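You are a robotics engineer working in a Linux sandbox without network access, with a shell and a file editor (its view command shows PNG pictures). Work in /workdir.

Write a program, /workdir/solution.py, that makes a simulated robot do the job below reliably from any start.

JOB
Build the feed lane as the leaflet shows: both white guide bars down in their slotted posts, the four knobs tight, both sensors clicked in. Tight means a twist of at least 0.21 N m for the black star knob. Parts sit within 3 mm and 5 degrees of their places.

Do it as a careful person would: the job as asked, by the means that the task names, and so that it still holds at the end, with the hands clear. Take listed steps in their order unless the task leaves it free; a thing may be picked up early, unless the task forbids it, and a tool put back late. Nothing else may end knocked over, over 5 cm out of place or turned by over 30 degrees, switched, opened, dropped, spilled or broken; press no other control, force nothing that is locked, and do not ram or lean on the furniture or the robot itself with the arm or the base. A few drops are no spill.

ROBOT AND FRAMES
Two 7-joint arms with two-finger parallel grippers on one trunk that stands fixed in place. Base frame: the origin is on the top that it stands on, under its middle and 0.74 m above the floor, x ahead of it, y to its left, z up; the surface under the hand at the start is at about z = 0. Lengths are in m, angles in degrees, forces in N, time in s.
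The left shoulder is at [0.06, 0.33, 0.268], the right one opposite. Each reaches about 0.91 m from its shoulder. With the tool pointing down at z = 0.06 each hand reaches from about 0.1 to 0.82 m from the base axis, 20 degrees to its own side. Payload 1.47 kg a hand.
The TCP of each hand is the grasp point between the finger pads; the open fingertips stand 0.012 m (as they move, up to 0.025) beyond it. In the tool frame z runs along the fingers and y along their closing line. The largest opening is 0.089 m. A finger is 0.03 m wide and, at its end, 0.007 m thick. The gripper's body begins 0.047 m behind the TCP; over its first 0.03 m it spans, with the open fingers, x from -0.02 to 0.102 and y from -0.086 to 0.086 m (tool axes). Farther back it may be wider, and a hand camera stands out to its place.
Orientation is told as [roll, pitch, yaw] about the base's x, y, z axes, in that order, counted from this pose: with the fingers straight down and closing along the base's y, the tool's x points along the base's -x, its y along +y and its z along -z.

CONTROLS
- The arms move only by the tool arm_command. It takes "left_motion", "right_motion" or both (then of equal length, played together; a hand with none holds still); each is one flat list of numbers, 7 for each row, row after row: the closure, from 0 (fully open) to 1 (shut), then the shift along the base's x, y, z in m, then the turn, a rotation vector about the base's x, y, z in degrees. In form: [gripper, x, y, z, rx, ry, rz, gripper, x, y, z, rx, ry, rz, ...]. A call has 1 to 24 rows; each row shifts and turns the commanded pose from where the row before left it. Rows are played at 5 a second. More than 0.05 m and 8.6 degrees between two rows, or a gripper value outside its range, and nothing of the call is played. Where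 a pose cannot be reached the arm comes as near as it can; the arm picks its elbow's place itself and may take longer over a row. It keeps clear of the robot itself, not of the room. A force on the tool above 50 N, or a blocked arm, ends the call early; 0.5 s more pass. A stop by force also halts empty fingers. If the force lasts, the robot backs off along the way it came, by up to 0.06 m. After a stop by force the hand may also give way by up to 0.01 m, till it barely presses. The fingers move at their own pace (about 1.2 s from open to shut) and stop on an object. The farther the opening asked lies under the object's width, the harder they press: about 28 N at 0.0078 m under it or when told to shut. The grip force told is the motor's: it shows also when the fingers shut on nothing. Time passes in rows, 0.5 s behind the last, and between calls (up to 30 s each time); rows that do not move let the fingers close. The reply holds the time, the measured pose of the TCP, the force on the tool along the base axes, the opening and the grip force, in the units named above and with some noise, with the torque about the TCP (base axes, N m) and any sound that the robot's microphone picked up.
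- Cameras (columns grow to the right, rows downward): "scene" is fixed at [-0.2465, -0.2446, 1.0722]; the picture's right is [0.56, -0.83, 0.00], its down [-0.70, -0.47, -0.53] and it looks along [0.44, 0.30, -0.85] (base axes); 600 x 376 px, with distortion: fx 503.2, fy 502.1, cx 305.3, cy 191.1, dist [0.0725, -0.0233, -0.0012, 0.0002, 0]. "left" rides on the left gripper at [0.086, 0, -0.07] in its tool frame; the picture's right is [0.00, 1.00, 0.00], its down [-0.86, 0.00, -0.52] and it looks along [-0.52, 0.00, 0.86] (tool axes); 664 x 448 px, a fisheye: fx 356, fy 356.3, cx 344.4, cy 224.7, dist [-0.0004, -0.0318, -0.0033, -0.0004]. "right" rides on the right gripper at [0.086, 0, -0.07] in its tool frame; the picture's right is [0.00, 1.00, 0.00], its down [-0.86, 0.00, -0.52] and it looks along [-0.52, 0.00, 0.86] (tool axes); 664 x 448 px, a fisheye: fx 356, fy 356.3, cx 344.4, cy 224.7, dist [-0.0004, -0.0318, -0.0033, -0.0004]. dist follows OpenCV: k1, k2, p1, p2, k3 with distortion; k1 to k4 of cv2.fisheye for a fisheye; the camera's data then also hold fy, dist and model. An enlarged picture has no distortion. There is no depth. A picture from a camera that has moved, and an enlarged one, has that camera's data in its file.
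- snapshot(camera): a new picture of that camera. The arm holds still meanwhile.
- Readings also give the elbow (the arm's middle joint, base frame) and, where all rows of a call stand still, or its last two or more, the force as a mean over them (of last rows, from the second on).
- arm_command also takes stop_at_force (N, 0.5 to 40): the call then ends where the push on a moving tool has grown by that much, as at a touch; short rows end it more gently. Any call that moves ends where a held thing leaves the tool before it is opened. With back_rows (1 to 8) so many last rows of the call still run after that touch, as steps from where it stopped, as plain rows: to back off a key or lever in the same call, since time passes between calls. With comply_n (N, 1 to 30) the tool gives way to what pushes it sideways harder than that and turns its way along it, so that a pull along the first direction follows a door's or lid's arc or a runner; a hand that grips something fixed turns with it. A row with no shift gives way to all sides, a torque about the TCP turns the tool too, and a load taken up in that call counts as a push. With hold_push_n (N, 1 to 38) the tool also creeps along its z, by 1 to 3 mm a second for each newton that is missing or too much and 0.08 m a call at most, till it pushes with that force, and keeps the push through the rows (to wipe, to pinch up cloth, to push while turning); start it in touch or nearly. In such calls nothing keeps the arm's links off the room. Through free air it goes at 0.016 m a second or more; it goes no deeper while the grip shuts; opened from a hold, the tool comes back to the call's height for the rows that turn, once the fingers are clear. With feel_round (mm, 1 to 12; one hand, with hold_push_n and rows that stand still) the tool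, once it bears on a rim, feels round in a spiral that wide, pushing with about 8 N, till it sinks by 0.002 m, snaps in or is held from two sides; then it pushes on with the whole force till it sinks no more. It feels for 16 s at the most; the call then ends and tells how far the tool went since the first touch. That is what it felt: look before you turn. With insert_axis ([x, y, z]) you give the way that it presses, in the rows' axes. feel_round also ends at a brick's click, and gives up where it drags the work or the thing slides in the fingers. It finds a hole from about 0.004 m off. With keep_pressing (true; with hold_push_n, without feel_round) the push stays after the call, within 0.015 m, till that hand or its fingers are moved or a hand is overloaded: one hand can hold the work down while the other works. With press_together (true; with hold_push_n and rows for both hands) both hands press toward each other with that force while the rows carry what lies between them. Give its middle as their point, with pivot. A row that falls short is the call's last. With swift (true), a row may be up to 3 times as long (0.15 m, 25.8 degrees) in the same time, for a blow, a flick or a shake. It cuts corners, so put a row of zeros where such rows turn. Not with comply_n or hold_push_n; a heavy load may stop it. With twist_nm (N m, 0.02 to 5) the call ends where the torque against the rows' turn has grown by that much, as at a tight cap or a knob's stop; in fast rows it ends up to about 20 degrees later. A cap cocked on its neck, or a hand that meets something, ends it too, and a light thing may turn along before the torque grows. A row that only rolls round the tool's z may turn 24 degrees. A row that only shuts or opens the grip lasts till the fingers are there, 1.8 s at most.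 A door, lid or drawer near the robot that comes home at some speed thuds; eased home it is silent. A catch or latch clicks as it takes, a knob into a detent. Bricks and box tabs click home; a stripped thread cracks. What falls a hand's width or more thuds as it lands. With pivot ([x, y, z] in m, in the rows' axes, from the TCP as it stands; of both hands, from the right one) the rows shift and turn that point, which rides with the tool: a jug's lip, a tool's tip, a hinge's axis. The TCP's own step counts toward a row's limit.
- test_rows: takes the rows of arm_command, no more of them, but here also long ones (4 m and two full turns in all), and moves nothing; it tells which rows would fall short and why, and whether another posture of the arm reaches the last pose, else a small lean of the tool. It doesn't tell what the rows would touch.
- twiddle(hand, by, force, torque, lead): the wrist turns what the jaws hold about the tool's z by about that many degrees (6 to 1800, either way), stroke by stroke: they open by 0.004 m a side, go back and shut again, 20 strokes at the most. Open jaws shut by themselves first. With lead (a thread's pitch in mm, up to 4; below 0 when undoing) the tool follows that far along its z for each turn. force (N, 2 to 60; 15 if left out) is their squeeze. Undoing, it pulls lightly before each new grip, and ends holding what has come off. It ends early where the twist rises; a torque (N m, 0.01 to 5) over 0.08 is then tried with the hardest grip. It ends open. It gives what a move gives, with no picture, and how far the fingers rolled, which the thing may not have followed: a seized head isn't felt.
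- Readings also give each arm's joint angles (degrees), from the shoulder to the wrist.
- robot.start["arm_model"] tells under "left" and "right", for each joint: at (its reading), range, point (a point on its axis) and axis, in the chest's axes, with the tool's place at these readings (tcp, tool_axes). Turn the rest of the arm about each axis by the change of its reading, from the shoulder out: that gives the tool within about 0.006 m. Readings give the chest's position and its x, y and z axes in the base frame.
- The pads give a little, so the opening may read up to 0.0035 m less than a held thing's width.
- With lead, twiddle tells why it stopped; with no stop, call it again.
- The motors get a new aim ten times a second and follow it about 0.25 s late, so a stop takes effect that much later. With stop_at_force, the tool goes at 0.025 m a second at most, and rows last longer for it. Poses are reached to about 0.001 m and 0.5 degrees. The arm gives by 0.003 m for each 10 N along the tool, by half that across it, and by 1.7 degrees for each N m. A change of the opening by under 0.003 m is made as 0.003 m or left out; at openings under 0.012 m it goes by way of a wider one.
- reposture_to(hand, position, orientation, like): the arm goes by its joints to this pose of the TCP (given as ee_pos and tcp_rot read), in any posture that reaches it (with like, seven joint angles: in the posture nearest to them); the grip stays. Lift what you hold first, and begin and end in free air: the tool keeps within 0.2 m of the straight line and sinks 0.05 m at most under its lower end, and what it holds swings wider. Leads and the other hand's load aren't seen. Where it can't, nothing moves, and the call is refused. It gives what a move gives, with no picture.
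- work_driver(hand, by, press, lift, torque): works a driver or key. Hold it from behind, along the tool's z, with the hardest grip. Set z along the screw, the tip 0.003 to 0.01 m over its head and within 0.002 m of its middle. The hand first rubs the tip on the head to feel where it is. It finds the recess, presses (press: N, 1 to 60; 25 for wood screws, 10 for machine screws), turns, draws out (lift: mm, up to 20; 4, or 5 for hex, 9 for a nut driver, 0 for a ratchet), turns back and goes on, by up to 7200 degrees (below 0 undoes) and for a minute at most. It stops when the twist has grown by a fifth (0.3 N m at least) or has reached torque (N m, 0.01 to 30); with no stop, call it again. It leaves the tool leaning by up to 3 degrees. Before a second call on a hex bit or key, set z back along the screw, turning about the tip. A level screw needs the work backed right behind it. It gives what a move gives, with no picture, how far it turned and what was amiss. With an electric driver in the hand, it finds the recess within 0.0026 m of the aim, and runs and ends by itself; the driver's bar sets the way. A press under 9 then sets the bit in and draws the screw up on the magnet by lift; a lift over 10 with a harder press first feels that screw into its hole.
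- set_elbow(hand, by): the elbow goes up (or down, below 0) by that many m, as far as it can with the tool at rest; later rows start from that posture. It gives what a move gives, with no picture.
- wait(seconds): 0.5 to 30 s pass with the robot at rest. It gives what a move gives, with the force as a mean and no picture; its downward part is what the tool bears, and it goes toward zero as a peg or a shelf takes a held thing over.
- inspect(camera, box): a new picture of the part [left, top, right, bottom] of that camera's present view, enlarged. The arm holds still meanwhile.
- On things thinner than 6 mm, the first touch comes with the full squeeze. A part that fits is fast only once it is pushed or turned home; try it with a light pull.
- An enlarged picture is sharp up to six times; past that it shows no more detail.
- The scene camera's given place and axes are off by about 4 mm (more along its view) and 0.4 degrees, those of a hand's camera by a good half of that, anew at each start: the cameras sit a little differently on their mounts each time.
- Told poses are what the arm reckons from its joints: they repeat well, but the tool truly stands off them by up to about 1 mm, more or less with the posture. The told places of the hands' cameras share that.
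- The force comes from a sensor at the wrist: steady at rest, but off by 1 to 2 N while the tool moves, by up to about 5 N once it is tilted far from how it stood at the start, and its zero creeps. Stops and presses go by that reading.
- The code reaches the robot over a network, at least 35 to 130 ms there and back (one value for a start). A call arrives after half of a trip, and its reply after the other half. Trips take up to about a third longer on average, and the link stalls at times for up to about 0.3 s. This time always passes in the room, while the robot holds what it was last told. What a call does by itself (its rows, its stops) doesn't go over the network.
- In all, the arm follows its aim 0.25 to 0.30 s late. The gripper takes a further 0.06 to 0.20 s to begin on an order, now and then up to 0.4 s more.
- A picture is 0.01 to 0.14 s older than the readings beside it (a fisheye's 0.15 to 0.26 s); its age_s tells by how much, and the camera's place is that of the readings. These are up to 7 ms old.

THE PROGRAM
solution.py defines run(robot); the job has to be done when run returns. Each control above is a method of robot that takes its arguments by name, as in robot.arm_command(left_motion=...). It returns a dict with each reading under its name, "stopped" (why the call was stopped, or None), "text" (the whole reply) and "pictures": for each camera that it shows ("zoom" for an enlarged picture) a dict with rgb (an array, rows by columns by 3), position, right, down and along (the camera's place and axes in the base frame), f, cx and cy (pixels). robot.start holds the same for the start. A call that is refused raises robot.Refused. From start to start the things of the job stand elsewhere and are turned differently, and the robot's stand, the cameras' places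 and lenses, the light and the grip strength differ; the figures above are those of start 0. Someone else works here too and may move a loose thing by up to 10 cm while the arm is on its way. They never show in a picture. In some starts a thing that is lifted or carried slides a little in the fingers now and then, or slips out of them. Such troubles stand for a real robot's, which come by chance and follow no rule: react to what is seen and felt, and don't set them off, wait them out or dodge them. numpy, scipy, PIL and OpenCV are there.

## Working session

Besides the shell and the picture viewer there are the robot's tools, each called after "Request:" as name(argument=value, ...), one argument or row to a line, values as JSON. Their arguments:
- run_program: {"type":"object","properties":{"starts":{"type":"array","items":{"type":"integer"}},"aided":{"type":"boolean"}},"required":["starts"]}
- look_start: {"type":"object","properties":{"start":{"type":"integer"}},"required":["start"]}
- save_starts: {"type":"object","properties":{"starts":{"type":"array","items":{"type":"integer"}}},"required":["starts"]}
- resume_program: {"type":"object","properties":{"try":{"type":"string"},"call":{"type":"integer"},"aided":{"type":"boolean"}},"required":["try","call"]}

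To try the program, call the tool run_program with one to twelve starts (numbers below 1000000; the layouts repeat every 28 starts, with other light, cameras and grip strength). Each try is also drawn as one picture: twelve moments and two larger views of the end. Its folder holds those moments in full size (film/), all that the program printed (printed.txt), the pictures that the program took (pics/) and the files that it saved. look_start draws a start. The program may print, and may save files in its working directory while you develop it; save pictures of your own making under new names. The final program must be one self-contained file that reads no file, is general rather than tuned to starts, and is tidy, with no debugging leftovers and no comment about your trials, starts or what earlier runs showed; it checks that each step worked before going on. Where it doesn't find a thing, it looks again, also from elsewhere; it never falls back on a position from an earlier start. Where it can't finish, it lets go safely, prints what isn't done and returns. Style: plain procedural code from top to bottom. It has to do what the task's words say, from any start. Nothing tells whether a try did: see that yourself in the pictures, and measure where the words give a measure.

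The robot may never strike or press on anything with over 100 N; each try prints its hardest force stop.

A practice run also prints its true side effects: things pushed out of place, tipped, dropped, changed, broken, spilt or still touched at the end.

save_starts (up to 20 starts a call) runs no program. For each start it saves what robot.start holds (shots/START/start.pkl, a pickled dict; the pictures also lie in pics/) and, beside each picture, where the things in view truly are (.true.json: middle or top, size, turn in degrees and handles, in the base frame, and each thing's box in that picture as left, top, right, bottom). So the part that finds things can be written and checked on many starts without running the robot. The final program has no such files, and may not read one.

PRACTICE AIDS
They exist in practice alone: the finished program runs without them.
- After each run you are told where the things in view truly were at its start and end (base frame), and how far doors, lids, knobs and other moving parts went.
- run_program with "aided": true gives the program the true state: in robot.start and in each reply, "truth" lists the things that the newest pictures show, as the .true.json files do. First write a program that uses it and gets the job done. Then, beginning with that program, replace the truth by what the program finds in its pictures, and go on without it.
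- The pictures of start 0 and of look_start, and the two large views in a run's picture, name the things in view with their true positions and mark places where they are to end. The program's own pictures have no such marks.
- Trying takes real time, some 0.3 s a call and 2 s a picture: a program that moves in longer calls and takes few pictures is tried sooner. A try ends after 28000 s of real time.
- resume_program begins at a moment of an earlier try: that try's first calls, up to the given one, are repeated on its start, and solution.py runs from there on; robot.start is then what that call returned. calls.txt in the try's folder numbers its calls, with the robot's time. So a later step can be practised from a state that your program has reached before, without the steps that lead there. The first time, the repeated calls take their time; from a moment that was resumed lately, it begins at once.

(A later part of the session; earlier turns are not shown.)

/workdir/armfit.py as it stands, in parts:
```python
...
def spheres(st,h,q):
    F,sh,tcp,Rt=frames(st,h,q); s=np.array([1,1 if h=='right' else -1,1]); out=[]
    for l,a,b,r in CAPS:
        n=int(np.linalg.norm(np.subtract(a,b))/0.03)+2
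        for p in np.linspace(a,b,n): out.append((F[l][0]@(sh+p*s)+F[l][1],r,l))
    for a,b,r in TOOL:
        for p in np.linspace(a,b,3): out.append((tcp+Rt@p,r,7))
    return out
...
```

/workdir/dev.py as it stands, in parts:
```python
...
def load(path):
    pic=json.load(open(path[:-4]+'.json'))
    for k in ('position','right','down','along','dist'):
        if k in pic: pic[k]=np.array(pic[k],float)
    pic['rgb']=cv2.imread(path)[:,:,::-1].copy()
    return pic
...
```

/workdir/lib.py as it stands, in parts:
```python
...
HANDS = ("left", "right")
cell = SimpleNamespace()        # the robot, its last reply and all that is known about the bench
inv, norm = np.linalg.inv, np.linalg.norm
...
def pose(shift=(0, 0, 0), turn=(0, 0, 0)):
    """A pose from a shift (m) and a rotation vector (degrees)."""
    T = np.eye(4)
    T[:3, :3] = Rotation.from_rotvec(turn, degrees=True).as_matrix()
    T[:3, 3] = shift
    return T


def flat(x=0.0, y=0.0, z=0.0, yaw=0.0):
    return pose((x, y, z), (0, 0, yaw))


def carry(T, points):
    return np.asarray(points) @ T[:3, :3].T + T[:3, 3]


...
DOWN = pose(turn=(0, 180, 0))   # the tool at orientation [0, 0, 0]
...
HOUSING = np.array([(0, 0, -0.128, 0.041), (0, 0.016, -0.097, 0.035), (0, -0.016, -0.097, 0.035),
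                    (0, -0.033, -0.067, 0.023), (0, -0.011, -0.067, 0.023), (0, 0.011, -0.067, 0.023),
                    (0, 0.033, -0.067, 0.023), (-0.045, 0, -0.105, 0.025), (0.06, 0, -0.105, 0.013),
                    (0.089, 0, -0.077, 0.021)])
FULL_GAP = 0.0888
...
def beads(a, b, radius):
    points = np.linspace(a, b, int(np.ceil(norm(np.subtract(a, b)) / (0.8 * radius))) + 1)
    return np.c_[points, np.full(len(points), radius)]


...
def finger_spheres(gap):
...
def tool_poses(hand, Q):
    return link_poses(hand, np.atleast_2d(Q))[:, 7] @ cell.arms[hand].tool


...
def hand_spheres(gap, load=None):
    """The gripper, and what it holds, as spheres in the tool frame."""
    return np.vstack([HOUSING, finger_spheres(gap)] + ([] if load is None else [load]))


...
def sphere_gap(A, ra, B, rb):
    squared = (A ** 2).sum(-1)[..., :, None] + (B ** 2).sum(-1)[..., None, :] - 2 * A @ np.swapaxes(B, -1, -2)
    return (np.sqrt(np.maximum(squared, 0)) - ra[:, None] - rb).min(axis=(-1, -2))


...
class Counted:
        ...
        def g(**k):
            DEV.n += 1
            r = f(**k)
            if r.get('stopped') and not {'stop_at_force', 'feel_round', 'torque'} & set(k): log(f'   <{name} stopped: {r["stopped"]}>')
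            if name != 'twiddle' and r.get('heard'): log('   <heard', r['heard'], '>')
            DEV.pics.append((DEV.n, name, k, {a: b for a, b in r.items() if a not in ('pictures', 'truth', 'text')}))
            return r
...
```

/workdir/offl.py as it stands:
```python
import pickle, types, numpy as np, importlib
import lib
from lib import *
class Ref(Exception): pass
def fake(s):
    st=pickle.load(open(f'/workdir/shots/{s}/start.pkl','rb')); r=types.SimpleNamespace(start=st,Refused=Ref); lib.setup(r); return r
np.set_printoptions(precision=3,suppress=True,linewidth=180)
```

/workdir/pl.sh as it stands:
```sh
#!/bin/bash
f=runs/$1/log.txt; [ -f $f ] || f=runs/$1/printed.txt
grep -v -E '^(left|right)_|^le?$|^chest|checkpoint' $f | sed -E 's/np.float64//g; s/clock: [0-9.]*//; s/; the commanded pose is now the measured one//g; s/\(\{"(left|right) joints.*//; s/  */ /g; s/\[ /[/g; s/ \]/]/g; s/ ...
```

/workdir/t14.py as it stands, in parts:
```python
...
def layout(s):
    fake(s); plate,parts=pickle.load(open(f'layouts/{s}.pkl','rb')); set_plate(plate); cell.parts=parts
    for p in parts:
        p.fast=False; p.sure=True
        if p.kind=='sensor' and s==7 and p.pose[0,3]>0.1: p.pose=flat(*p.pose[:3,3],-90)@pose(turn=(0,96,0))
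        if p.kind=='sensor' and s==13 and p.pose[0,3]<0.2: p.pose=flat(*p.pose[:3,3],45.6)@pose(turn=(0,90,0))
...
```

```bash
cd /workdir; ./pl.sh 017_start9 | sed -n '20,100p'
```

```text
[74 103s] new strip [.406 .03 .008] .878 .797
[80 110s] sure [.049 -.232 .013] [-.965 .262 .001] 1.206 .466
[85 115s] sure [.279 -.3 .013] [-.648 -.762 -.001] 1.109 .462
[85 115s] plan strip left [.406 .03 .008] 1 .026 .0
[89 121s] locate strip [.143 -.687 -.506] [.002 .001 .057] .831 [.859 .833] [.341 .124 .78]
[91 123s] locate strip [.892 .068 -.138] [.316 .036 .045] .711 [.715 .746] [.08 .051 .333]
[93 126s] Trouble: the fingers met something on the way to the strip.
[100 134s] new strip [.424 .117 .008] .928 .718
[100 134s] plan strip left [.461 .052 .008] 1 15.0 .499
[105 142s] locate strip [.648 1.226 -.007] [-.037 -.002 -.119] .792 [.69 .848] [.438 .142 .821]
[105 142s] Trouble: there is no room round the strip.
[107 145s] plan strip left [.424 .117 .008] 0 .058 .0
[110 148s] locate strip [-.686 1.367 -.556] [.006 0 .079] .818 [.844 .829] [.343 .126 .774]
[112 150s] locate strip [-.169 -1.261 .986] [-.248 -.019 .038] .767 [.521 .833] [.085 .051 .324]
[116 156s] grip 18.0 [-.522 -.077 .136] [-.02 .04 -.17]
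[122 163s] in hand [-1.29 -1.31 1.51] [.15 4.19 .05] [.439 .661] [.497 .663 .746]
[122 163s] base [-.539 .758 .935] [-.069 -.054 .045] .663 [.093 .101 .095]
[124 168s] sank -.533 [-.3 .2 .]
[125 169s] pressed 5 [-1.43 1.6 4.1] 
[125 169s] at [.454 -.04 -.533]
[134 176s] seat strip [-.46 .393 .849] [-.03 -1.51 .07] .701 [.114 .142 .193]
[134 176s] plan strip left [.46 .053 .008] 1 .044 .0
[138 184s] locate strip [-.141 -1.432 -.368] [.009 .002 -.01] .802 [.837 .809] [.342 .125 .772]
[140 186s] locate strip [.297 .349 -.425] [.301 .013 .12] .7 [.737 .736] [.08 .052 .335]
[144 192s] grip 18.0 [.24 -.27 -.365] [-.57 .28 -.36]
[150 200s] in hand [-.886 1.39 .724] [-.134 1.152 .019] [.572 .573] [.611 .634 .348]
[150 200s] base [-.494 .766 .482] [.019 .101 .068] .479 [.103 .173 .1]
[152 204s] sank 3.19 [-.1 1.2 .1]
[153 205s] pressed 5 [-1.09 3.16 3.23] 
[153 205s] at [.76 .01 2.59]
[154 214s] pressed 10 {'feel_round': 4} stopped in row 2 (left hand): it sank and bears again, or is held from [-.57 .15 6.86] {'l went since the first touch': [-.0001, .
[154 214s] at [.559 .611 -.81]
[163 223s] seat strip [-.421 1.069 .163] [-.05 -1.6 .2] .676 [.115 .158 .198]
[163 223s] relay block right [.159 .283 .027] [.445 -.04 .027] 15.0 2.3
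[170 239s] locate block [-1.002 -1.217 -.48] [-.03 .03 2.02] .778 [.813 .734] [.436 .213 .776]
[172 241s] locate block [-.26 .099 .99] [-.307 -.182 .149] .682 [.648 .748] [.122 .042 .135]
[176 247s] grip 54.0 [.189 -.208 -.056] [-.09 -.01 .63]
[181 257s] in hand [.881 -.051 .653] [.029 .275 -.008] [.799 .8] [.823 .797 .777]
[184 259s] in hand [-.121 .048 -.587] [.027 -.569 -.088] [.646 .566] [.643 .649 .642]
[186 263s] set down [.471 .186 .949]
[189 268s] plan block right [.445 -.04 .027] 0 .0 .0
[194 277s] locate block [.638 .36 -.219] [-.04 -.001 .391] .76 [.82 .713] [.194 .385 .884]
[196 279s] locate block [.096 .583 -.24] [-.129 .264 -.307] .664 [.67 .671] [.054 .112 .241]
[200 285s] grip 22.0 [.134 .196 -.009] [.17 -.04 .25]
[207 298s] in hand [.806 -.115 -1.264] [.156 1.072 .] [.57 .61] [.459 .687 .635]
[207 298s] base [-.113 -.393 .749] [-.026 -.095 -.014] .686 [.093 .063 .152]
[208 298s] <arm_command stopped: stopped in row 3 (right hand): the held thing left the tool>
[208 300s] SHORT [45.3 -17.6 -1.4 160.5 -1.6 36.1 -134.7] [.12 .14 3.24] [-.3 -.6 1.7] {'topped in row 3 (right hand)': 'the held thing left the tool'}
[208 300s] Trouble: stopped in row 3 (right hand): the held thing left the tool.
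[346 476s] Trouble: no further block is to be seen.
[463 616s] Trouble: no further block is to be seen.
[580 760s] Trouble: no further block is to be seen.
[694 898s] Trouble: no further block is to be seen.
[812 1042s] Trouble: no further block is to be seen.
[929 1199s] Trouble: no further block is to be seen.
[1047 1350s] Trouble: no further block is to be seen.
[1161 1495s] Trouble: no further block is to be seen.
[1277 1646s] Trouble: no further block is to be seen.
[1400 1822s] Trouble: no further block is to be seen.
[1402 1826s] Stopped: not every block could be fitted.
[1408 1836s] Not fitted: 1 of 1 blocks, 4 of 4 posts, 2 of 2 bars, 2 of 2 bridges, 4 of 4 knobs, 2 of 2 sensors.
[1408 1836s] end 1765 s real 193 s cpu
```

```bash
cd /workdir; ls runs/017_start3/k_01[2-4]*; python3 kv.py 017_start3 127 137:0 137:1 149:0 149:1 149:2
```

```text
runs/017_start3/k_0122_after.pkl
runs/017_start3/k_0125_locate.pkl
runs/017_start3/k_0127_locate.pkl
runs/017_start3/k_0137_grip.pkl
runs/017_start3/k_0137_plate.pkl
runs/017_start3/k_0149_after.pkl
[(664, 664, 3), (448, 664, 3), (664, 664, 3), (448, 664, 3), (664, 664, 3), (664, 664, 3)]
```

View /workdir/pics/m1.png

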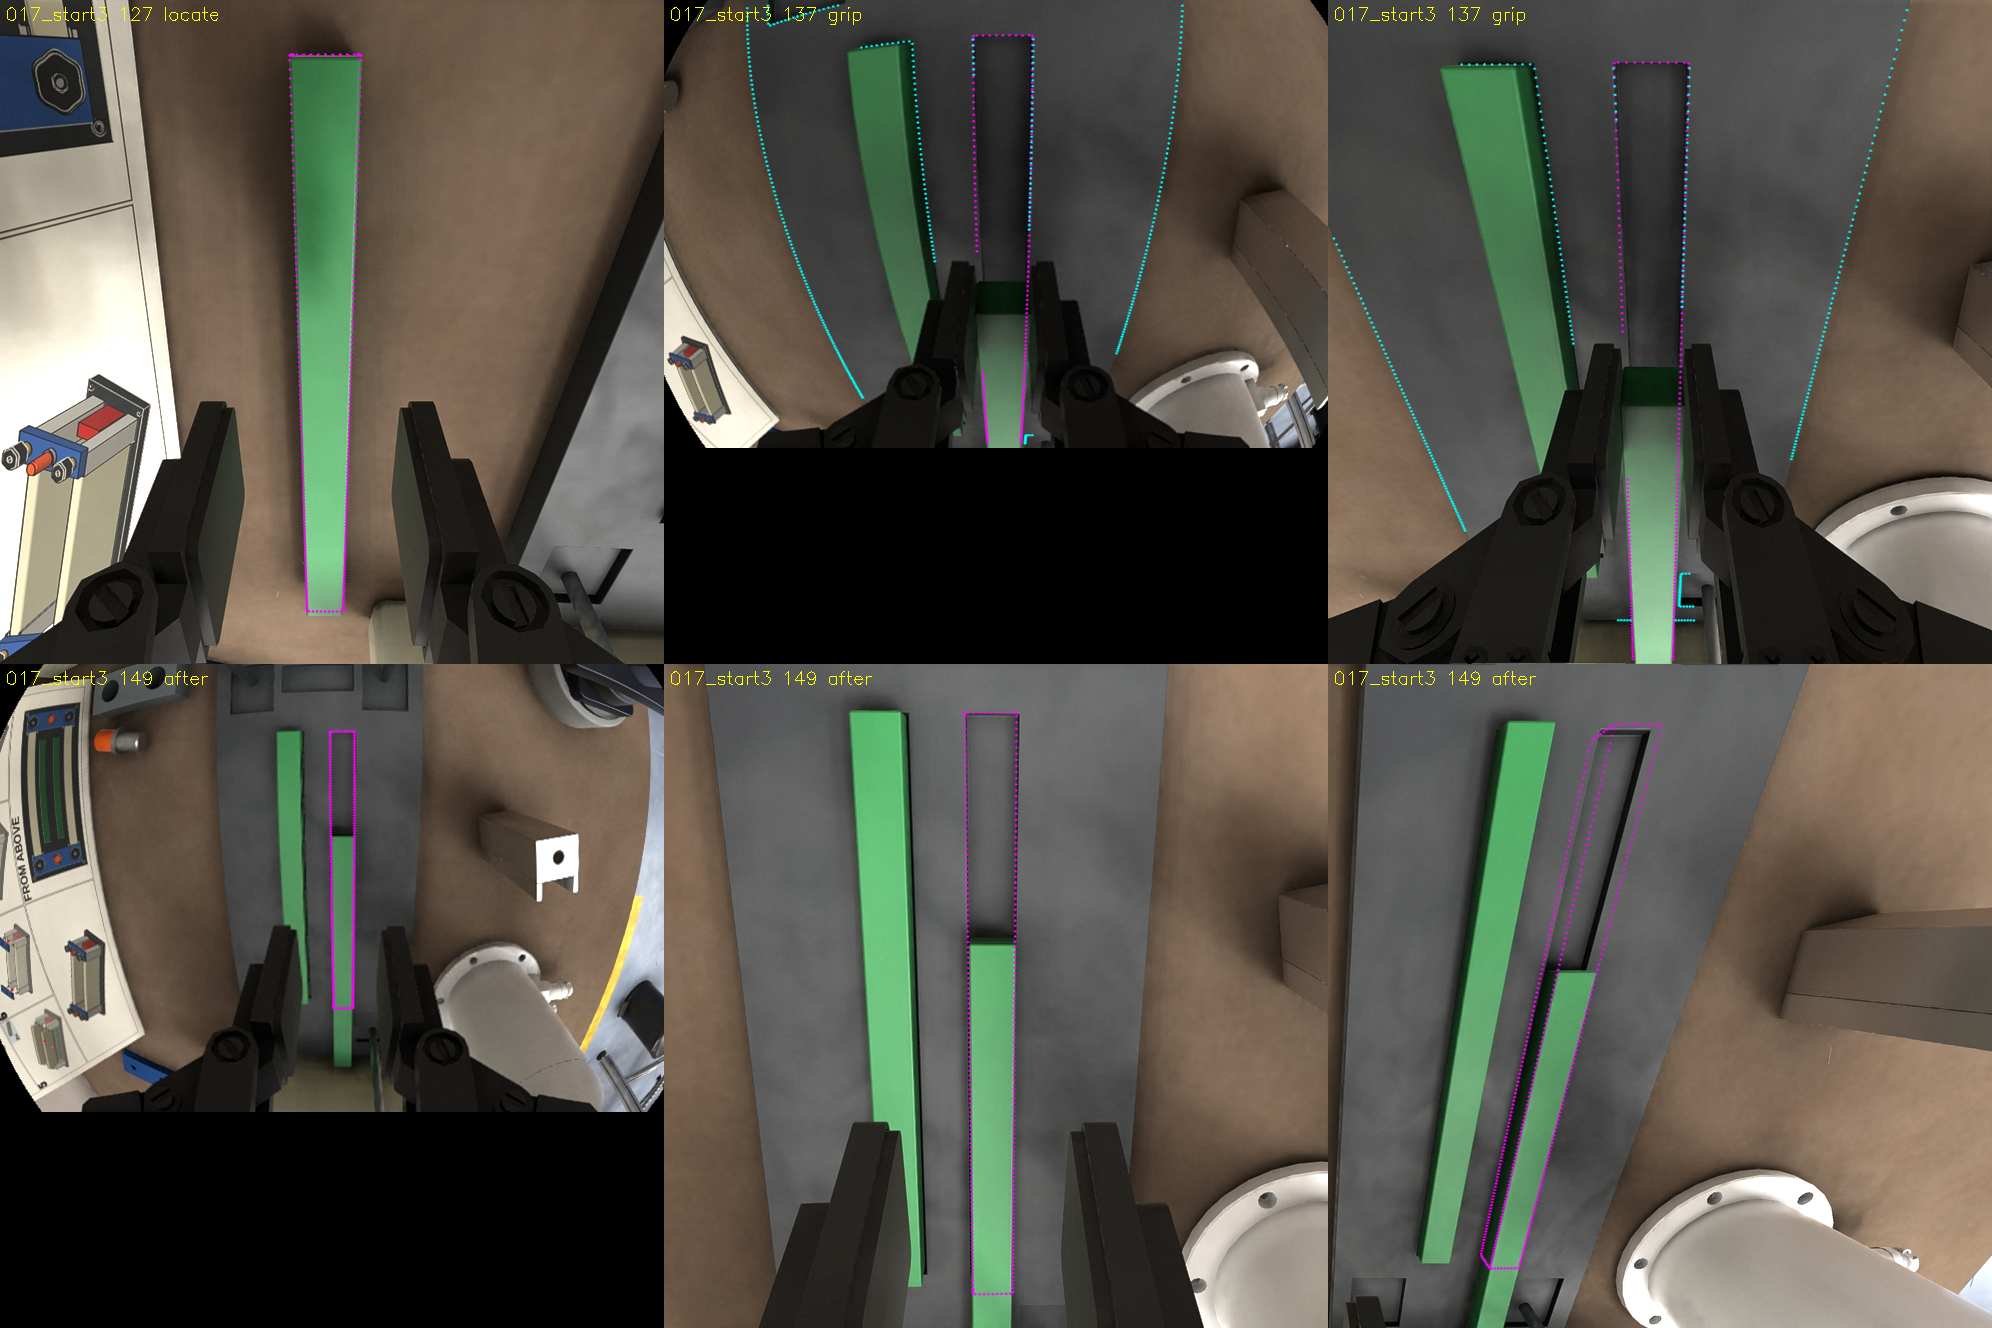

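```bash
cd /workdir; ./pl.sh 017_start8 | grep -B7 -A12 'left the tool>' ; echo; ./pl.sh 017_start0 | grep -B6 -A8 'does not sit right'; echo; ./pl.sh 017_start0 | sed -n '/^\[6[0-4][0-9] /p;/^\[7[0-3][0-9] /p' | grep -E 'twiddle|Trouble|again|REFUSED|STRAY|plan|seat'
```

```text
[485 770s] pressed 10 {'feel_round': 4} stopped in row 2 (left hand): it sank and bears again, or is held from [-1.1 1.12 4.62] {'l went since the first touch': [.0002, .
[485 770s] at [.14 .661 -.163]
[490 775s] seat bridge [-.553 -1.065 -1.053] [.058 .586 -.206] .549 [.078 .053 .2]
[490 775s] plan knob right [.19 -.663 .012] 1 .001 .0
[497 788s] locate knob [1.288 -.116 .295] [.007 .007 -.] .472 [.461 .492] [.376 .223 .945]
[499 790s] locate knob [.702 -.245 1.401] [-.025 .014 .] .5 [.5 .508] [.181 .045 .286]
[503 798s] grip 31.3 [-.147 -.062 -.875] [.07 -.02 -.1]
[505 799s] <arm_command stopped: stopped in row 9 (right hand): the held thing left the tool>
[505 799s] <heard thud >
[505 801s] SHORT [-67.2 -21.2 -1 139.7 -.5 61.4 112.1] [.13 .14 -4.8] [.3 -.1 -.1] {'heard': 'thud', 'topped in row 9 (right hand)': 'the held thing left the tool'}
[505 801s] Trouble: stopped in row 9 (right hand): the held thing left the tool.
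[510 805s] new knob [.192 -.663 .012] .875 .399
[510 805s] plan knob right [.192 -.663 .012] 1 .006 .0
[514 813s] locate knob [.303 .722 .33] [-.006 -.004 .] .476 [.466 .493] [.381 .225 .946]
[516 816s] locate knob [.108 -.851 1.153] [.004 .022 -.] .538 [.507 .583] [.182 .046 .283]
[520 822s] grip 27.5 [.118 .097 .004] [.01 .04 .54]
[527 832s] in hand [3.3 .77 -2.57] [-.01 1.8 -.] [.408 .47] [.463 .507 .481]
[527 832s] base [.118 -.317 .092] [.049 -.002 -.016] .602 [.247 .06 .378]
[529 836s] sank 11.9 [-.4 -.1 .8]
[530 837s] pressed 5 [.01 -.67 2.88] 

[133 186s] in hand [-1.66 .56 -.74] [-.06 1.63 .03] [.612 .612] [.543 .618 .693]
[133 186s] base [-1.096 .026 .347] [-.024 -.114 .016] .591 [.103 .109 .13]
[135 190s] sank -.083 [.5 0 -.2]
[136 191s] pressed 5 [-.15 -2.12 3.82] 
[136 191s] at [.539 .079 -.183]
[147 204s] seat strip [-.7 -1.08 3.29] [-.054 -1.421 .158] .596 [.124 .163 .247]
[147 204s] Trouble: the strip does not sit right.
[149 207s] plan strip right [.215 .2 .022] 0 1.422 .325
[154 217s] locate strip [.07 -1.27 -1.87] [-.057 -.001 -.086] .594 [.697 .612] [.452 .133 .814]
[156 219s] locate strip [-.45 1.62 .53] [-.444 -.007 .143] .66 [.734 .697] [.116 .055 .366]
[160 225s] grip 18.1 [-.116 -.562 -.121] [1.72 -.25 -.05]
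[166 232s] in hand [-2.13 .37 5.85] [-.04 2.14 -.03] [.574 .668] [.531 .695 .773]
[166 232s] base [-.94 -.142 .273] [-.031 -.109 .01] .561 [.104 .11 .127]
[168 236s] sank -.745 [.3 -.1 -1.5]
[169 237s] pressed 5 [.04 -.24 1.86] 
--
[322 563s] at [-.7 -1.59 32.71]
[323 564s] pressed 5 [-.17 -.56 -2.75] 
[323 564s] at [-.6 -1.69 28.91]
[324 573s] pressed 10 {'feel_round': 4} stopped in row 2 (left hand): it sank and bears again, or is held from [-.52 -.37 3.65] {'l went since the first touch': [.0003, -
[324 573s] at [-.1 -1.99 -1.09]
[329 577s] seat post [-2.94 -1.27 -.54] [-.072 .211 -.184] .639 [.054 .163 .326]
[329 577s] Trouble: the post does not sit right.
[331 580s] plan post left [.284 .359 .063] 2 .223 3.61
[335 586s] locate post [-.446 -.099 -.016] [.052 .043 .052] .568 [.8 .505] [.412 .166 .681]
[337 588s] locate post [-.468 -.357 -.321] [.027 -.255 .11] .434 [.635 .342] [.159 .06 .244]
[341 594s] grip 34.0 [-.238 -.111 -.534] [2.53 .3 .06]
[347 600s] in hand [.246 1.315 .126] [.919 -.026 .153] [.337 .305] [.477 .26 .622]
[347 600s] base [-2.61 -.27 .17] [.004 .027 .067] .665 [.182 .262 .393]
[351 613s] sank .042 [-.2 .2 -2.4]
[352 614s] pressed 5 [-1.46 -.15 2.03] 

[600 1183s] pressed 10 {'feel_round': 4} stopped in row 2 (left hand): it sank and bears again, or is held from [-.48 -.21 7.09] {'l went since the first touch': [.002, -
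[605 1186s] seat knob [-2.14 -.72 .03] [.019 -.25 .] .572 [.245 .153 .338]
[609 1257s] twiddle None [.3 -.74 -1.99] [-11.3 -87.8 -5.1 177.6 -4.7 89.9 -41.6] {'stops so far': 1, 'fingers rolled': 240.0, 'strokes': 8}
[610 1318s] twiddle None [-.9 -1.04 -3.49] [-9.7 -87.6 -7.9 177.6 -6.8 90.2 -40.5] {'stops so far': 1, 'fingers rolled': 330.0, 'strokes': 7}
[611 1383s] twiddle None [-.3 -.94 -3.99] [-4.8 -86.8 -10.5 177.3 -10.2 90.3 -36.4] {'stops so far': 1, 'fingers rolled': 420.0, 'strokes': 7}
[612 1450s] twiddle None [-.9 -.44 -6.89] [-3.1 -87.5 -12.5 177.7 -12.1 90.6 -35.] {'stops so far': 1, 'fingers rolled': 420.0, 'strokes': 7}
[617 1454s] seat knob [-1.69 -.75 3.95] [-.276 -.675 .] .584 [.211 .129 .311]
[617 1454s] Trouble: the knob is not tight yet (None).
[624 1466s] twiddle the wrist has no room to roll [-.604 -.336 -.188] [-4.3 -88.4 -10.5 177.1 -10.5 91.3 55.1] {'stops so far': 1, 'fingers rolled': .0, 'strokes': 0}
[629 1470s] seat knob [-2.1 .09 3.38] [.895 -.367 -.] .533 [.153 .239 .351]
[629 1470s] Trouble: the knob is not tight yet (the wrist has no room to roll).
[635 1480s] twiddle the wrist has no room to roll [-.504 .264 -.088] [-4.4 -88.1 -10.5 177 -10.6 91.1 55.] {'stops so far': 1, 'fingers rolled': .0, 'strokes': 0}
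[640 1484s] seat knob [-1.85 .41 3.83] [1.173 -.624 .] .499 [.148 .231 .343]
[640 1484s] Trouble: the knob is not tight yet (the wrist has no room to roll).
[647 1562s] twiddle None [-1.204 -.636 -1.488] [-12.3 -88.4 -4.5 177.7 -4.1 90.4 -42.2] {'stops so far': 1, 'fingers rolled': 420.0, 'strokes': 7}
[648 1634s] twiddle the twist at the wrist rose to the torque asked for [-1 -.74 -2.09] [-13.8 -88 -3.9 177.8 -3.1 90.1 -20.5] {'stops so far': 1, 'fingers rolled': 312.0
[713 1888s] plan knob right [.295 -.084 .012] 1 .0 .0
[717 1897s] Trouble: the knob is not where it was seen.
[719 1899s] plan knob right [.296 -.072 .012] 1 .007 .013
```

```bash
cd /workdir; for s in 0 3 8 10; do echo S$s; W=230 ./pl.sh 017_start$s | grep -E 'twiddle|touch |REFUSED|STRAY|again|heard|pressed (28|37)|seat (sensor|knob|bar)' | sed -E 's/\{.*//' | cut -c1-150; done | head -120
```

```text
S0
[324 573s] pressed 10 
[393 677s] REFUSED left [8.5 -28.6 8.4 141.9 -52.6 15.7 -139.7] [-8.1 -27.78 5.93 146.56 -103.24 -28.34 -134.57] [-.8 -20 .8 105.2 .1 94.9 142.]
[393 677s] again left [-33.91 -33.27 -3.42 139.92 -169.79 -82.47 -128.75] [8.5 -28.6 8.4 141.9 -52.6 15.7 -139.7] .401 82.39
[395 678s] REFUSED left [-.3 -29.3 4 141.2 -82.7 -8.2 -136.8] [-12.71 -30.94 2.49 140.91 -111.2 -33.38 -134.22] [-.8 -20 .8 105.2 .1 94.9 142.]
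[395 678s] again left [-33.91 -33.27 -3.42 139.92 -169.79 -82.47 -128.75] [-.3 -29.3 4 141.2 -82.7 -8.2 -136.8] .403 72.79
[452 810s] seat bar [.12 .05 2.32] [.056 .091 -.056] .86 [.634 .912 .575]
[479 851s] seat bar [-.4 .44 1.86] [.374 -.38 .071] .805 [.629 .93 .43]
[526 922s] pressed 10 
[528 928s] pressed 10 
[554 963s] pressed 10 
[559 967s] seat knob [-.622 -.38 .455] [.012 -.386 .] .481 [.309 .078 .365]
[563 1036s] twiddle None [-.81 -1.14 -2.69] [-.7 -30.9 67.5 138.6 33.6 59.2 175.3] 
[564 1099s] twiddle None [-.61 -.94 -4.39] [-2.1 -31.1 68.6 138.2 34.4 59.8 175.2] 
[565 1134s] twiddle the twist at the wrist rose to the torque asked for [-.71 -.94 -5.29] [29.7 -13.9 40.3 140 12.4 52 26.9] 
[570 1138s] seat knob [-.06 .2 1.58] [.97 -.93 .] .473 [.228 .162 .357]
[586 1164s] REFUSED left [-26.3 -30.9 -31.7 147.3 115.6 -41.1 88.2] [-14.49 -10.57 -29.14 143.64 78.2 -6.84 50.45] [30.4 -19 37.5 134.5 13.8 62 25.2]
[586 1164s] again left [-24.45 -81.74 4.37 166.58 4.34 95.12 -53.39] [-26.3 -30.9 -31.7 147.3 115.6 -41.1 88.2] .351 61.45
[588 1166s] REFUSED left [-25.9 -43.5 -22.5 152.3 86.4 -7.2 54.5] [-25.37 -56.32 -13.67 156.94 59.97 27.01 17.4] [30.4 -19 37.5 134.5 13.8 62 25.2]
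[588 1166s] again left [-24.45 -81.74 4.37 166.58 4.34 95.12 -53.39] [-25.9 -43.5 -22.5 152.3 86.4 -7.2 54.5] .382 140.04
[600 1183s] pressed 10 
[605 1186s] seat knob [-2.14 -.72 .03] [.019 -.25 .] .572 [.245 .153 .338]
[609 1257s] twiddle None [.3 -.74 -1.99] [-11.3 -87.8 -5.1 177.6 -4.7 89.9 -41.6] 
[610 1318s] twiddle None [-.9 -1.04 -3.49] [-9.7 -87.6 -7.9 177.6 -6.8 90.2 -40.5] 
[611 1383s] twiddle None [-.3 -.94 -3.99] [-4.8 -86.8 -10.5 177.3 -10.2 90.3 -36.4] 
[612 1450s] twiddle None [-.9 -.44 -6.89] [-3.1 -87.5 -12.5 177.7 -12.1 90.6 -35.] 
[617 1454s] seat knob [-1.69 -.75 3.95] [-.276 -.675 .] .584 [.211 .129 .311]
[624 1466s] twiddle the wrist has no room to roll [-.604 -.336 -.188] [-4.3 -88.4 -10.5 177.1 -10.5 91.3 55.1] 
[629 1470s] seat knob [-2.1 .09 3.38] [.895 -.367 -.] .533 [.153 .239 .351]
[635 1480s] twiddle the wrist has no room to roll [-.504 .264 -.088] [-4.4 -88.1 -10.5 177 -10.6 91.1 55.] 
[640 1484s] seat knob [-1.85 .41 3.83] [1.173 -.624 .] .499 [.148 .231 .343]
[647 1562s] twiddle None [-1.204 -.636 -1.488] [-12.3 -88.4 -4.5 177.7 -4.1 90.4 -42.2] 
[648 1634s] twiddle the twist at the wrist rose to the torque asked for [-1 -.74 -2.09] [-13.8 -88 -3.9 177.8 -3.1 90.1 -20.5] 
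[653 1638s] seat knob [-1.9 -.38 .89] [.208 -.276 -.] .527 [.272 .082 .361]
[676 1672s] seat knob [-2.22 -.34 .4] [.315 -.29 .] .539 [.162 .256 .357]
[680 1742s] twiddle None [-1.1 -.6 -3.39] [48 -74.3 -49.4 162.6 -47.6 85.9 -175.4] 
[681 1804s] twiddle None [-.9 -.9 -5.69] [48.7 -75.8 -50.6 162.8 -48.7 86.6 -175.6] 
[682 1840s] twiddle the twist at the wrist rose to the torque asked for [-1.1 -1.3 -7.89] [19 -53.5 -28.2 166.2 -24.4 65.9 -75.4] 
[687 1844s] seat knob [-2.42 -.43 .64] [.146 -.157 -.] .577 [.079 .281 .364]
[743 1930s] seat knob [-.207 -.007 .893] [-.004 -.617 .] .544 [.249 .07 .321]
[747 2000s] twiddle None [-.41 -.8 -2.39] [24.5 -3.7 33.2 132 2.8 50.7 156.1] 
[748 2064s] twiddle None [-.61 -.7 -4.59] [23 -3.5 35.1 132.1 1.7 50.4 157.3] 
[749 2101s] twiddle the twist at the wrist rose to the torque asked for [-.61 -.7 -5.09] [27.3 -3.4 31 132.3 1 50.1 52.1] 
[754 2105s] seat knob [-.415 -.127 .825] [.095 -.135 -.] .484 [.282 .087 .387]
[782 2160s] seat sensor [-1.53 .87 1.8] [.126 -.692 .] .484 [.457 .053 .172]
[787 2168s] touch 1.241 [.3 .9 .] 
[788 2168s] <heard snap >
[788 2169s] pressed 28 [-2.57 -4.31 13.34] 
[791 2170s] seat sensor [-.069 .593 1.341] [-.119 -.281 -.] .545 [.238 .044 .483]
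[818 2226s] pressed 10 
[823 2230s] seat sensor [-2.19 .5 2.15] [-.259 -.113 .] .54 [.054 .38 .174]
[827 2236s] touch .741 [.3 .6 1.1] 
[828 2236s] <heard snap >
[828 2238s] pressed 28 [-5 -1.83 14.73] 
[831 2239s] seat sensor [-2.34 -.37 1.14] [-.423 -.019 .] .537 [.043 .242 .473]
S3
[255 406s] pressed 10 
[277 459s] REFUSED left [-10.1 -52.2 -21 156.6 -68 31.7 -125.4] [-23.26 -43.92 -18.92 163.06 -105.55 -15.36 -119.51] [158.6 24.7 2.1 50.6 -.9 59.5 159
[277 459s] again left [-40.67 -33.39 .91 140.23 -167.97 -83.08 -132.49] [-10.1 -52.2 -21 156.6 -68 31.7 -125.4] .293 133.75
[279 461s] REFUSED left [-17 -47.6 -16 152.6 -93 3.6 -127.6] [-25.39 -42.79 -10.04 148.42 -117.99 -25.69 -128.95] [158.6 24.7 2.1 50.6 -.9 59.5 159.8]
[279 461s] again left [-40.67 -33.39 .91 140.23 -167.97 -83.08 -132.49] [-17 -47.6 -16 152.6 -93 3.6 -127.6] .318 107.95
[280 461s] REFUSED left [-17 -47.6 -16 152.6 -93 3.6 -127.6] [-14.81 -40.89 -.26 142.46 -107.89 -31.25 -115.91] [158.6 24.7 2.1 50.6 -.9 59.5 159.8]
[280 461s] again left [-40.67 -33.39 .91 140.23 -167.97 -83.08 -132.49] [-17 -47.6 -16 152.6 -93 3.6 -127.6] .318 107.95
[281 461s] REFUSED left [-17 -47.6 -16 152.6 -93 3.6 -127.6] [-17.45 -40.96 -5.72 143.74 -115.37 -23.43 -129.85] [158.6 24.7 2.1 50.6 -.9 59.5 159.8]
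[281 461s] again left [-40.67 -33.39 .91 140.23 -167.97 -83.08 -132.49] [-17 -47.6 -16 152.6 -93 3.6 -127.6] .318 107.95
[332 634s] pressed 10 
[364 684s] seat bar [.096 .647 1.442] [.377 .19 .358] .859 [.633 .905 .548]
[389 720s] seat bar [.438 .607 1.314] [.461 .394 .047] .802 [.627 .928 .419]
[442 806s] pressed 10 
[472 852s] pressed 10 
[477 855s] seat knob [.149 -.124 .674] [-.004 .452 .] .485 [.303 .078 .351]
[481 922s] twiddle None [-.15 .58 -4.09] [50.5 -13.5 1.8 143 .8 50.3 -158.8] 
[482 985s] twiddle None [-.65 .98 -7.09] [48.2 -13.1 4.2 143 1.5 50.1 -159.3] 
[483 1021s] twiddle the twist at the wrist rose to the torque asked for [-.95 .18 -8.09] [40.2 -13.3 12.2 143.1 3.7 49.9 -95.5] 
[488 1025s] seat knob [.087 -.862 1.024] [-.8 1.194 .] .528 [.208 .149 .328]
[519 1067s] seat knob [-.436 -.028 .377] [-.088 -.045 -.] .513 [.275 .072 .355]
[523 1139s] twiddle None [-.55 .09 -4.09] [2 -28.4 65.7 139.2 30.8 57.3 137.4] 
[524 1202s] twiddle None [-.25 .69 -7.59] [-1.3 -29.5 68.3 138.7 33.1 58.5 175.5] 
[525 1225s] twiddle the twist at the wrist rose to the torque asked for [-.75 .99 -8.39] [17.2 -17.6 52.5 140.4 18.1 52 97.5] 
[530 1229s] seat knob [.068 -.209 .653] [-.7 -.743 -.] .566 [.206 .18 .353]
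[551 1264s] pressed 10 
[556 1268s] seat knob [-.378 -.538 .791] [.099 .834 .] .57 [.25 .069 .307]
[560 1340s] twiddle None [-.43 1.08 -4.59] [23.2 -56.3 -31.9 165.8 -28.2 67.9 -114.9] 
[561 1414s] twiddle the twist at the wrist rose to the torque asked for [-.53 .98 -8.79] [37.9 -64.6 -44.3 164.4 -40.6 75.9 -137.1] 
[566 1417s] seat knob [-.303 -.414 1.331] [-.327 1.313 -.] .526 [.24 .096 .33]
[591 1451s] seat knob [.426 .028 .057] [-.37 -.277 .] .594 [.222 .157 .325]
[595 1524s] twiddle None [.17 .39 -2.19] [-10.2 -88.5 -5.5 177.9 -5.3 90.1 -40.6] 
[596 1591s] twiddle None [-.83 .79 -3.99] [-12 -88.6 -5 178.2 -4.4 90.1 -43.] 
[597 1652s] twiddle None [-.93 1.19 -5.39] [-9.9 -87.6 -7.8 177.9 -6.7 89.9 -41.5] 
[598 1716s] twiddle None [-.53 .99 -7.59] [-7.6 -87.5 -9.3 178.2 -8.5 89.7 -30.] 
[603 1719s] seat knob [.51 .18 2.44] [-.091 -.277 -.] .597 [.246 .11 .335]
[610 1731s] twiddle the wrist has no room to roll [-1.025 .192 .212] [-7.7 -88.1 -7.1 177.2 -7.1 90.8 51.8] 
[615 1735s] seat knob [.13 .49 3.19] [1.143 -.853 .] .51 [.141 .206 .32]
[621 1744s] twiddle the wrist has no room to roll [-.825 .292 -.288] [-7.7 -88.1 -7.1 177.3 -7.1 90.7 51.9] 
[626 1748s] seat knob [.27 .57 3.36] [1.147 -.93 .] .513 [.141 .204 .318]
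[633 1823s] twiddle None [-.83 .89 -3.09] [-9.8 -88 -6.1 177.8 -5.9 90.2 -40.6] 
[634 1871s] twiddle the twist at the wrist rose to the torque asked for [-.63 .89 -4.09] [-11.3 -88.1 -4.7 178.1 -4.6 89.9 -23.8] 
[639 1875s] seat knob [.227 .106 .604] [.018 -.11 -.] .574 [.276 .103 .365]
[668 1918s] seat sensor [-.74 -.815 .52] [1.278 -.058 -.] .578 [.046 .131 .54]
[673 1926s] touch 1.241 [-.4 .5 1.2] 
[674 1926s] <heard snap >
[674 1926s] pressed 28 [-3.27 5.99 15.64] 
[677 1928s] seat sensor [-.531 -.333 1.079] [-.341 -.195 -.] .535 [.043 .226 .467]
[726 1998s] seat sensor [.337 -.356 .517] [1.127 -.073 -.] .602 [.044 .143 .555]
[731 2006s] touch 1.341 [-.4 0 .7] 
[732 2006s] <heard snap >
[732 2007s] pressed 28 [-5.91 -2.3 14.97] 
[735 2008s] seat sensor [.658 .177 1.156] [-.108 -.143 .] .536 [.043 .22 .457]
S8
[334 517s] pressed 10 
[391 608s] seat bar [-.45 .61 2.18] [.306 -.342 -.059] .802 [.634 .911 .565]
[421 663s] seat bar [.19 .398 .441] [.563 .15 .06] .818 [.639 .907 .585]
[458 726s] STRAYED left [148.3 -12.3 7.4 77.9 6.1 38.8 116.] [141.56 -49.84 9.81 106.6 12.11 16.9 70.26] [173.7 -23.3 15 58.3 132.7 -50 -75.7] .18
[458 726s] again left [1.05 -32.31 -1.38 149.36 -.84 62.97 16.76] [173.7 -23.3 15 58.3 132.7 -50 -75.7] .892 132.88
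[485 770s] pressed 10 
[505 799s] <heard thud >
[505 801s] SHORT [-67.2 -21.2 -1 139.7 -.5 61.4 112.1] [.13 .14 -4.8] [.3 -.1 -.1] 
[531 841s] pressed 10 
[536 845s] seat knob [.299 -.158 .229] [.074 .353 -.] .528 [.296 .078 .351]
[540 916s] twiddle None [.56 .58 -3.69] [-51.7 -45.7 42.3 157.4 32.9 63.7 175.3] 
```

```bash
cd /workdir; cat > t23.py <<'E'
from offl import *
import re, collections
fake(4)
L=pickle.load(open('runs/017_start4/col.pkl','rb'))
col=cell.arms['right'].spheres[cell.arms['right'].links==0]
tab=collections.defaultdict(dict); why=collections.Counter()
for h,q,qo,T0,gap,z,yaw,r,r2,t,t2 in L:
    yaw=(yaw+180)%360-180
    T=flat(0.06+r2,-0.33,z,yaw)@DOWN; g=hand_spheres(gap)
    m=re.search(r'row (\d+): ([^;]*);',t2 or t); w=m.group(2) if m else 'ok'; why[w]+=1
    tab[(h,round(gap,3),z)][round(yaw)]=(round(1000*r2),round(1000*sphere_gap(carry(T,g[:,:3]),g[:,3],col[:,:3],col[:,3])),w)
print(why)
for k,v in sorted(tab.items()):
    ys=sorted(v)
    if k[1]==0 and k[2]<.05: print('yaw            ',' '.join(f'{y:4d}' for y in ys))
    if k[1]<.04 or k[2]==.106:
        print(f'{k[1]:.3f} {k[2]:.3f} r  ',' '.join(f'{v[y][0]:4d}' for y in ys)); print('           gap ',' '.join(f'{v[y][1]:3d}'+('b' if 'body' in v[y][2] else 's' if 'self' in v[y][2] else '?') for y in ys))
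E
OMP_NUM_THREADS=1 python3 t23.py
```

```text
Counter({"the arm would meet the robot's body": 170, 'joint 4 at its end (1 is at the shoulder)': 100, 'joint 2, 4 at its end (1 is at the shoulder)': 70, 'joint 4, 7 at its end (1 is at the shoulder)': 20})
yaw             -177 -162 -147 -132 -117 -102  -87  -72  -57  -42  -27  -12   13   28   43   58   73   88  103  118  133  148  163  178
0.000 0.030 r    171  170  170  170  170  170  169  169  169  169  169  176  203  195  184  170  170  170  170  170  170  170  170  170
           gap   53?  54?  61?  70?  70?  66?  64?  66?  71?  48?  28?  20b  47?  53?  63b  71?  67?  65?  66?  70?  69?  60?  54?  51?
0.000 0.106 r    130  130  130  129  129  129  129  128  128  128  156  170  173  162  145  130  130  130  130  130  130  130  130  130
           gap   12?  15?  22?  31?  29?  26?  25?  26?  31?  15?  16b  15b  18b  23?  30?  32?  28?  26?  27?  31?  31?  22?  15?  12?
0.000 0.160 r    119  116  116  112  111  117  118  117  120  120  142  165  160  146  120  113  116  118  117  113  113  112  119  120
           gap   -1b   0b   7b  14b  10b  12b  12b  13b  21b  10b   4b   9b   5b   9b  11b  14b  12b  12b  12b  12b  14b   3b   2b   0b
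0.021 0.030 r    171  170  170  170  170  170  169  169  169  169  169  176  203  195  184  170  170  170  170  170  170  170  170  170
           gap   53?  54?  61?  70?  70?  66?  64?  66?  71?  48?  28?  20b  47?  53?  63b  71?  67?  65?  66?  70?  69?  60?  54?  51?
0.021 0.106 r    130  130  130  129  129  131  132  129  128  128  156  170  173  162  145  130  130  132  131  130  130  130  130  130
           gap   12?  15?  22?  31?  29?  28b  28b  27?  31?  15?  16b  15b  18b  23?  30?  32?  28?  28b  28b  31?  31?  22?  15?  12?
0.021 0.160 r    119  116  116  112  116  123  122  124  120  120  143  165  160  146  120  113  123  124  123  119  113  112  119  120
           gap   -1b   0b   7b  14b  15b  18b  16b  20b  21b  10b   5b   9b   5b   9b  11b  14b  19b  18b  18b  18b  14b   3b   2b   0b
0.034 0.030 r    171  170  170  170  170  170  169  169  169  169  169  176  203  195  184  170  170  170  170  170  170  170  170  170
           gap   53?  54?  61?  70?  69?  65?  63?  65?  71?  48?  28?  20b  47?  53?  63b  71?  66?  63?  65?  70?  69?  60?  54?  51?
0.034 0.106 r    130  130  130  129  129  136  137  134  128  128  156  170  173  162  145  130  133  137  137  130  130  130  130  130
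           gap   12?  15?  22?  31?  29?  31b  31b  30b  31?  15?  16b  15b  18b  23?  30?  32?  29b  31b  32b  30?  31?  22?  15?  12?
0.034 0.160 r    119  116  116  112  117  127  128  124  120  120  143  165  160  146  120  114  126  128  125  121  113  112  119  120
           gap   -1b   0b   7b  14b  16b  22b  21b  20b  21b  10b   5b   9b   5b   9b  11b  15b  22b  21b  20b  20b  14b   3b   2b   0b
0.046 0.106 r    130  130  130  129  129  140  142  138  128  128  156  170  173  162  145  130  137  142  141  131  130  130  130  130
           gap   12?  15?  22?  31?  24?  29b  30b  29b  27?  15?  16b  15b  18b  23?  30?  28?  28b  30b  30b  27b  31?  22?  15?  12?
0.070 0.106 r    130  130  130  129  134  148  150  146  129  128  156  170  173  162  145  130  144  150  149  136  130  130  130  130
           gap   12?  15?  22?  28?  20b  25b  25b  26b  20?  15?  16b  15b  18b  23?  30?  20?  24b  25b  27b  23b  30?  22?  15?  12?
```

```bash
cd /workdir; cat > t24.py <<'E'
from t14 import *
for s in range(14):
    layout(s); print(s,cell.plate[:2,3], [ (p.kind[:2],*np.round(p.pose[:2,3],2).tolist()) for p in cell.parts if p.kind!='holder' and min(norm(p.pose[:2,3]-c) for c in ((.06,.33),(.06,-.33),(0,0)))<0.16])
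import pickle
for s in (0,3,8,10):
    C=pickle.load(open(f'runs/017_start{s}/calls.pkl','rb'))
    prev=None
    for n,name,a,r in C:
        for h in HANDS:
            if name=='reposture_to' and a['hand']==h and 0.020<r[h+'_finger_gap']<0.023 and r[h+'_finger_force']>10 and r[h+'_wrist_force'][2]<-1.0: print(s,n,h,r[h+'_wrist_force'],r[h+'_torque'],r[h+'_finger_gap'],r[h+'_tcp_rot'])
E
OMP_NUM_THREADS=1 python3 t24.py | cut -c1-150 | head -40
```

```text
0 [0.235 0.201] [('kn', 0.01, 0.47), ('kn', 0.09, 0.03), ('se', 0.1, -0.12)]
1 [ 0.285 -0.15 ] [('po', 0.12, 0.23)]
2 [ 0.234 -0.2  ] []
3 [0.235 0.199] [('po', 0.08, -0.12)]
4 [ 0.285 -0.25 ] [('br', 0.14, -0.01), ('po', 0.14, 0.22)]
5 [ 0.285 -0.15 ] [('kn', 0.15, -0.22)]
6 [ 0.286 -0.25 ] [('kn', 0.08, 0.07)]
7 [ 0.285 -0.249] [('se', 0.04, -0.44), ('se', 0.19, -0.4)]
8 [ 0.285 -0.2  ] [('kn', 0.14, -0.0), ('kn', 0.01, -0.41)]
9 [0.284 0.05 ] [('bl', 0.16, 0.28), ('br', 0.11, 0.46), ('se', 0.05, -0.23)]
10 [0.284 0.049] [('kn', 0.09, 0.19), ('se', 0.08, -0.18)]
11 [ 0.284 -0.149] [('po', 0.06, 0.18)]
12 [ 0.285 -0.051] [('po', 0.08, 0.1), ('bl', 0.15, 0.01), ('po', 0.04, 0.2), ('kn', 0.18, -0.25)]
13 [ 0.287 -0.15 ] [('br', 0.08, 0.13), ('se', 0.17, -0.32)]
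0 439 right [-0.1, 0.1, -7.7] [-0.03, 0.01, 0.01] 0.0221 [0.0, 2.9, -46.0]
0 440 right [0.8, 0.2, -8.0] [-0.02, 0.1, 0.01] 0.0221 [-0.1, 0.0, -89.6]
0 467 left [-0.2, -0.3, -6.7] [-0.02, -0.05, 0.0] 0.0221 [0.1, -14.8, 90.1]
0 768 right [0.6, 0.9, -1.1] [-0.12, 0.11, 0.06] 0.0208 [-8.8, 10.1, -32.5]
0 769 right [0.7, 0.9, -1.2] [-0.16, 0.08, -0.05] 0.0208 [-11.8, -16.6, -22.1]
3 351 left [0.2, -0.3, -6.8] [-0.01, 0.03, 0.0] 0.022 [1.5, -5.7, 46.1]
3 352 left [0.0, 0.0, -7.4] [-0.02, -0.01, 0.0] 0.022 [0.1, -0.2, 89.8]
3 376 left [-0.2, 0.1, -7.6] [-0.05, -0.06, -0.02] 0.022 [0.0, -14.6, 134.2]
3 377 left [0.0, 0.0, -7.9] [-0.05, -0.01, -0.01] 0.022 [0.0, -14.8, 90.0]
3 655 left [-0.1, -0.3, -1.4] [0.08, -0.04, -0.02] 0.0209 [-37.1, 17.2, 162.0]
3 656 left [-0.8, -0.5, -1.3] [0.11, -0.05, -0.14] 0.0209 [0.0, 55.2, -89.9]
3 713 left [-0.4, -0.1, -1.3] [0.03, -0.05, -0.06] 0.0209 [9.5, 24.7, -105.0]
3 714 left [-0.9, -0.5, -1.6] [0.14, -0.04, -0.15] 0.0209 [0.0, 54.9, -90.0]
8 379 right [-0.4, -0.4, -6.9] [0.06, -0.07, -0.01] 0.0221 [0.1, 0.1, 90.2]
8 407 left [0.0, -0.4, -8.1] [0.05, 0.01, 0.01] 0.0221 [0.2, -0.2, 86.8]
8 408 left [0.1, -0.3, -7.8] [0.05, 0.02, 0.01] 0.0221 [0.0, -0.1, 178.2]
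8 409 left [-0.2, -0.5, -7.7] [0.09, -0.01, 0.01] 0.0221 [-0.1, 0.0, -90.4]
10 155 left [0.2, 0.1, -1.7] [-0.01, 0.02, 0.01] 0.0221 [3.1, -1.9, -175.1]
10 156 left [0.4, -0.2, -1.1] [0.04, 0.05, 0.0] 0.0221 [1.1, -1.5, -177.4]
10 157 left [0.1, -0.4, -1.3] [0.06, 0.01, -0.01] 0.0221 [-0.1, -0.3, 180.0]
10 299 right [0.6, -0.1, -7.3] [0.04, 0.09, -0.01] 0.0221 [0.2, -0.6, -87.7]
10 300 right [0.8, -0.2, -7.9] [0.04, 0.11, -0.02] 0.0221 [0.5, 0.4, -179.1]
10 301 right [0.3, -0.6, -7.8] [0.04, 0.08, -0.03] 0.0221 [-0.1, 0.1, 90.4]
10 327 left [0.9, -0.1, -7.2] [0.03, 0.12, 0.0] 0.0221 [-0.2, 0.0, 90.2]
10 577 right [0.4, -0.7, -1.1] [0.06, 0.08, -0.07] 0.0207 [-29.3, -20.1, -99.6]
10 637 left [1.2, -1.0, -1.1] [0.17, 0.13, 0.09] 0.0207 [-0.1, -44.8, 90.3]
```

```bash
cd /workdir; cat > t25.py <<'E'
from offl import *
import re, collections
fake(4)
B=[]  # (T, gap, on boundary)
for h,q,qo,T0,gap,z,yaw,r,r2,t,t2 in pickle.load(open('runs/017_start4/col.pkl','rb')):
    m=re.search(r'row (\d+): ([^;]*);',t2 or t)
    B.append((flat(0.06+r2,-0.33,z,yaw)@DOWN,gap,'body' in m.group(2),0))
for h,qs,fs,qo in pickle.load(open('self16.pkl','rb'))[:84]:
    for (k,why),gap in ((fs[0],FULL_GAP),(fs[2],0.02)):
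        if 1<k<25:
            T=tool_poses(h,(qs[k-1]+qs[k-2])/2)[0]; B.append((T,gap,'meet' in why,1+(h=='left')))
def model(p):
    col=np.vstack([beads((0.06,-0.33,0),(0.06,-0.33,p[1]),p[0]),beads((0.06,-0.33,0.1),(0.06,-0.33,p[3]),p[2])])
    out=[]
    for T,gap,on,src in B:
        H=HOUSING.copy(); H[7,0]=p[4]; H[9,3]=p[5]; F=finger_spheres(gap); F[-4:,3]=p[6]; F[-8:-4,3]=p[7]; g=np.vstack([H,F])
        out.append(sphere_gap(carry(T,g[:,:3]),g[:,3],col[:,:3],col[:,3]))
    return np.array(out)
on=np.array([b[2] for b in B]); src=np.array([b[3] for b in B])
p0=np.array([.06,.13,.05,.268,-.045,.021,.016,.013,.01])
def res(p):
    d=model(p)-p[8]; return np.r_[np.where(on,d,np.minimum(d,0))/np.where(src,.004,.002),(p-p0)/.01]
r=least_squares(res,p0,loss='soft_l1',x_scale=.005,diff_step=None); print(r.x)
for p in (r.x,p0,np.array([.05,.13,.05,.268,-.045,.021,.016,.013,.01])):
    d=model(p)*1000
    for s in range(3): print(s,np.percentile(d[on&(src==s)],[0,10,50,90,100]).round(), end=' ')
    print()
E
OMP_NUM_THREADS=1 python3 t25.py
```

```text
[ 0.063  0.146  0.052  0.283 -0.029  0.013  0.013  0.01   0.016]
0 [ 9. 11. 16. 20. 57.] 1 [-3.  9. 17. 25. 28.] 2 [-4.  7. 19. 29. 31.] 
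0 [-1.  2. 13. 21. 54.] 1 [ 2.  7. 15. 24. 29.] 2 [-6.  5. 15. 26. 37.] 
0 [-1.  2. 14. 27. 63.] 1 [ 2.  7. 15. 24. 29.] 2 [-6.  5. 16. 27. 37.] 
```

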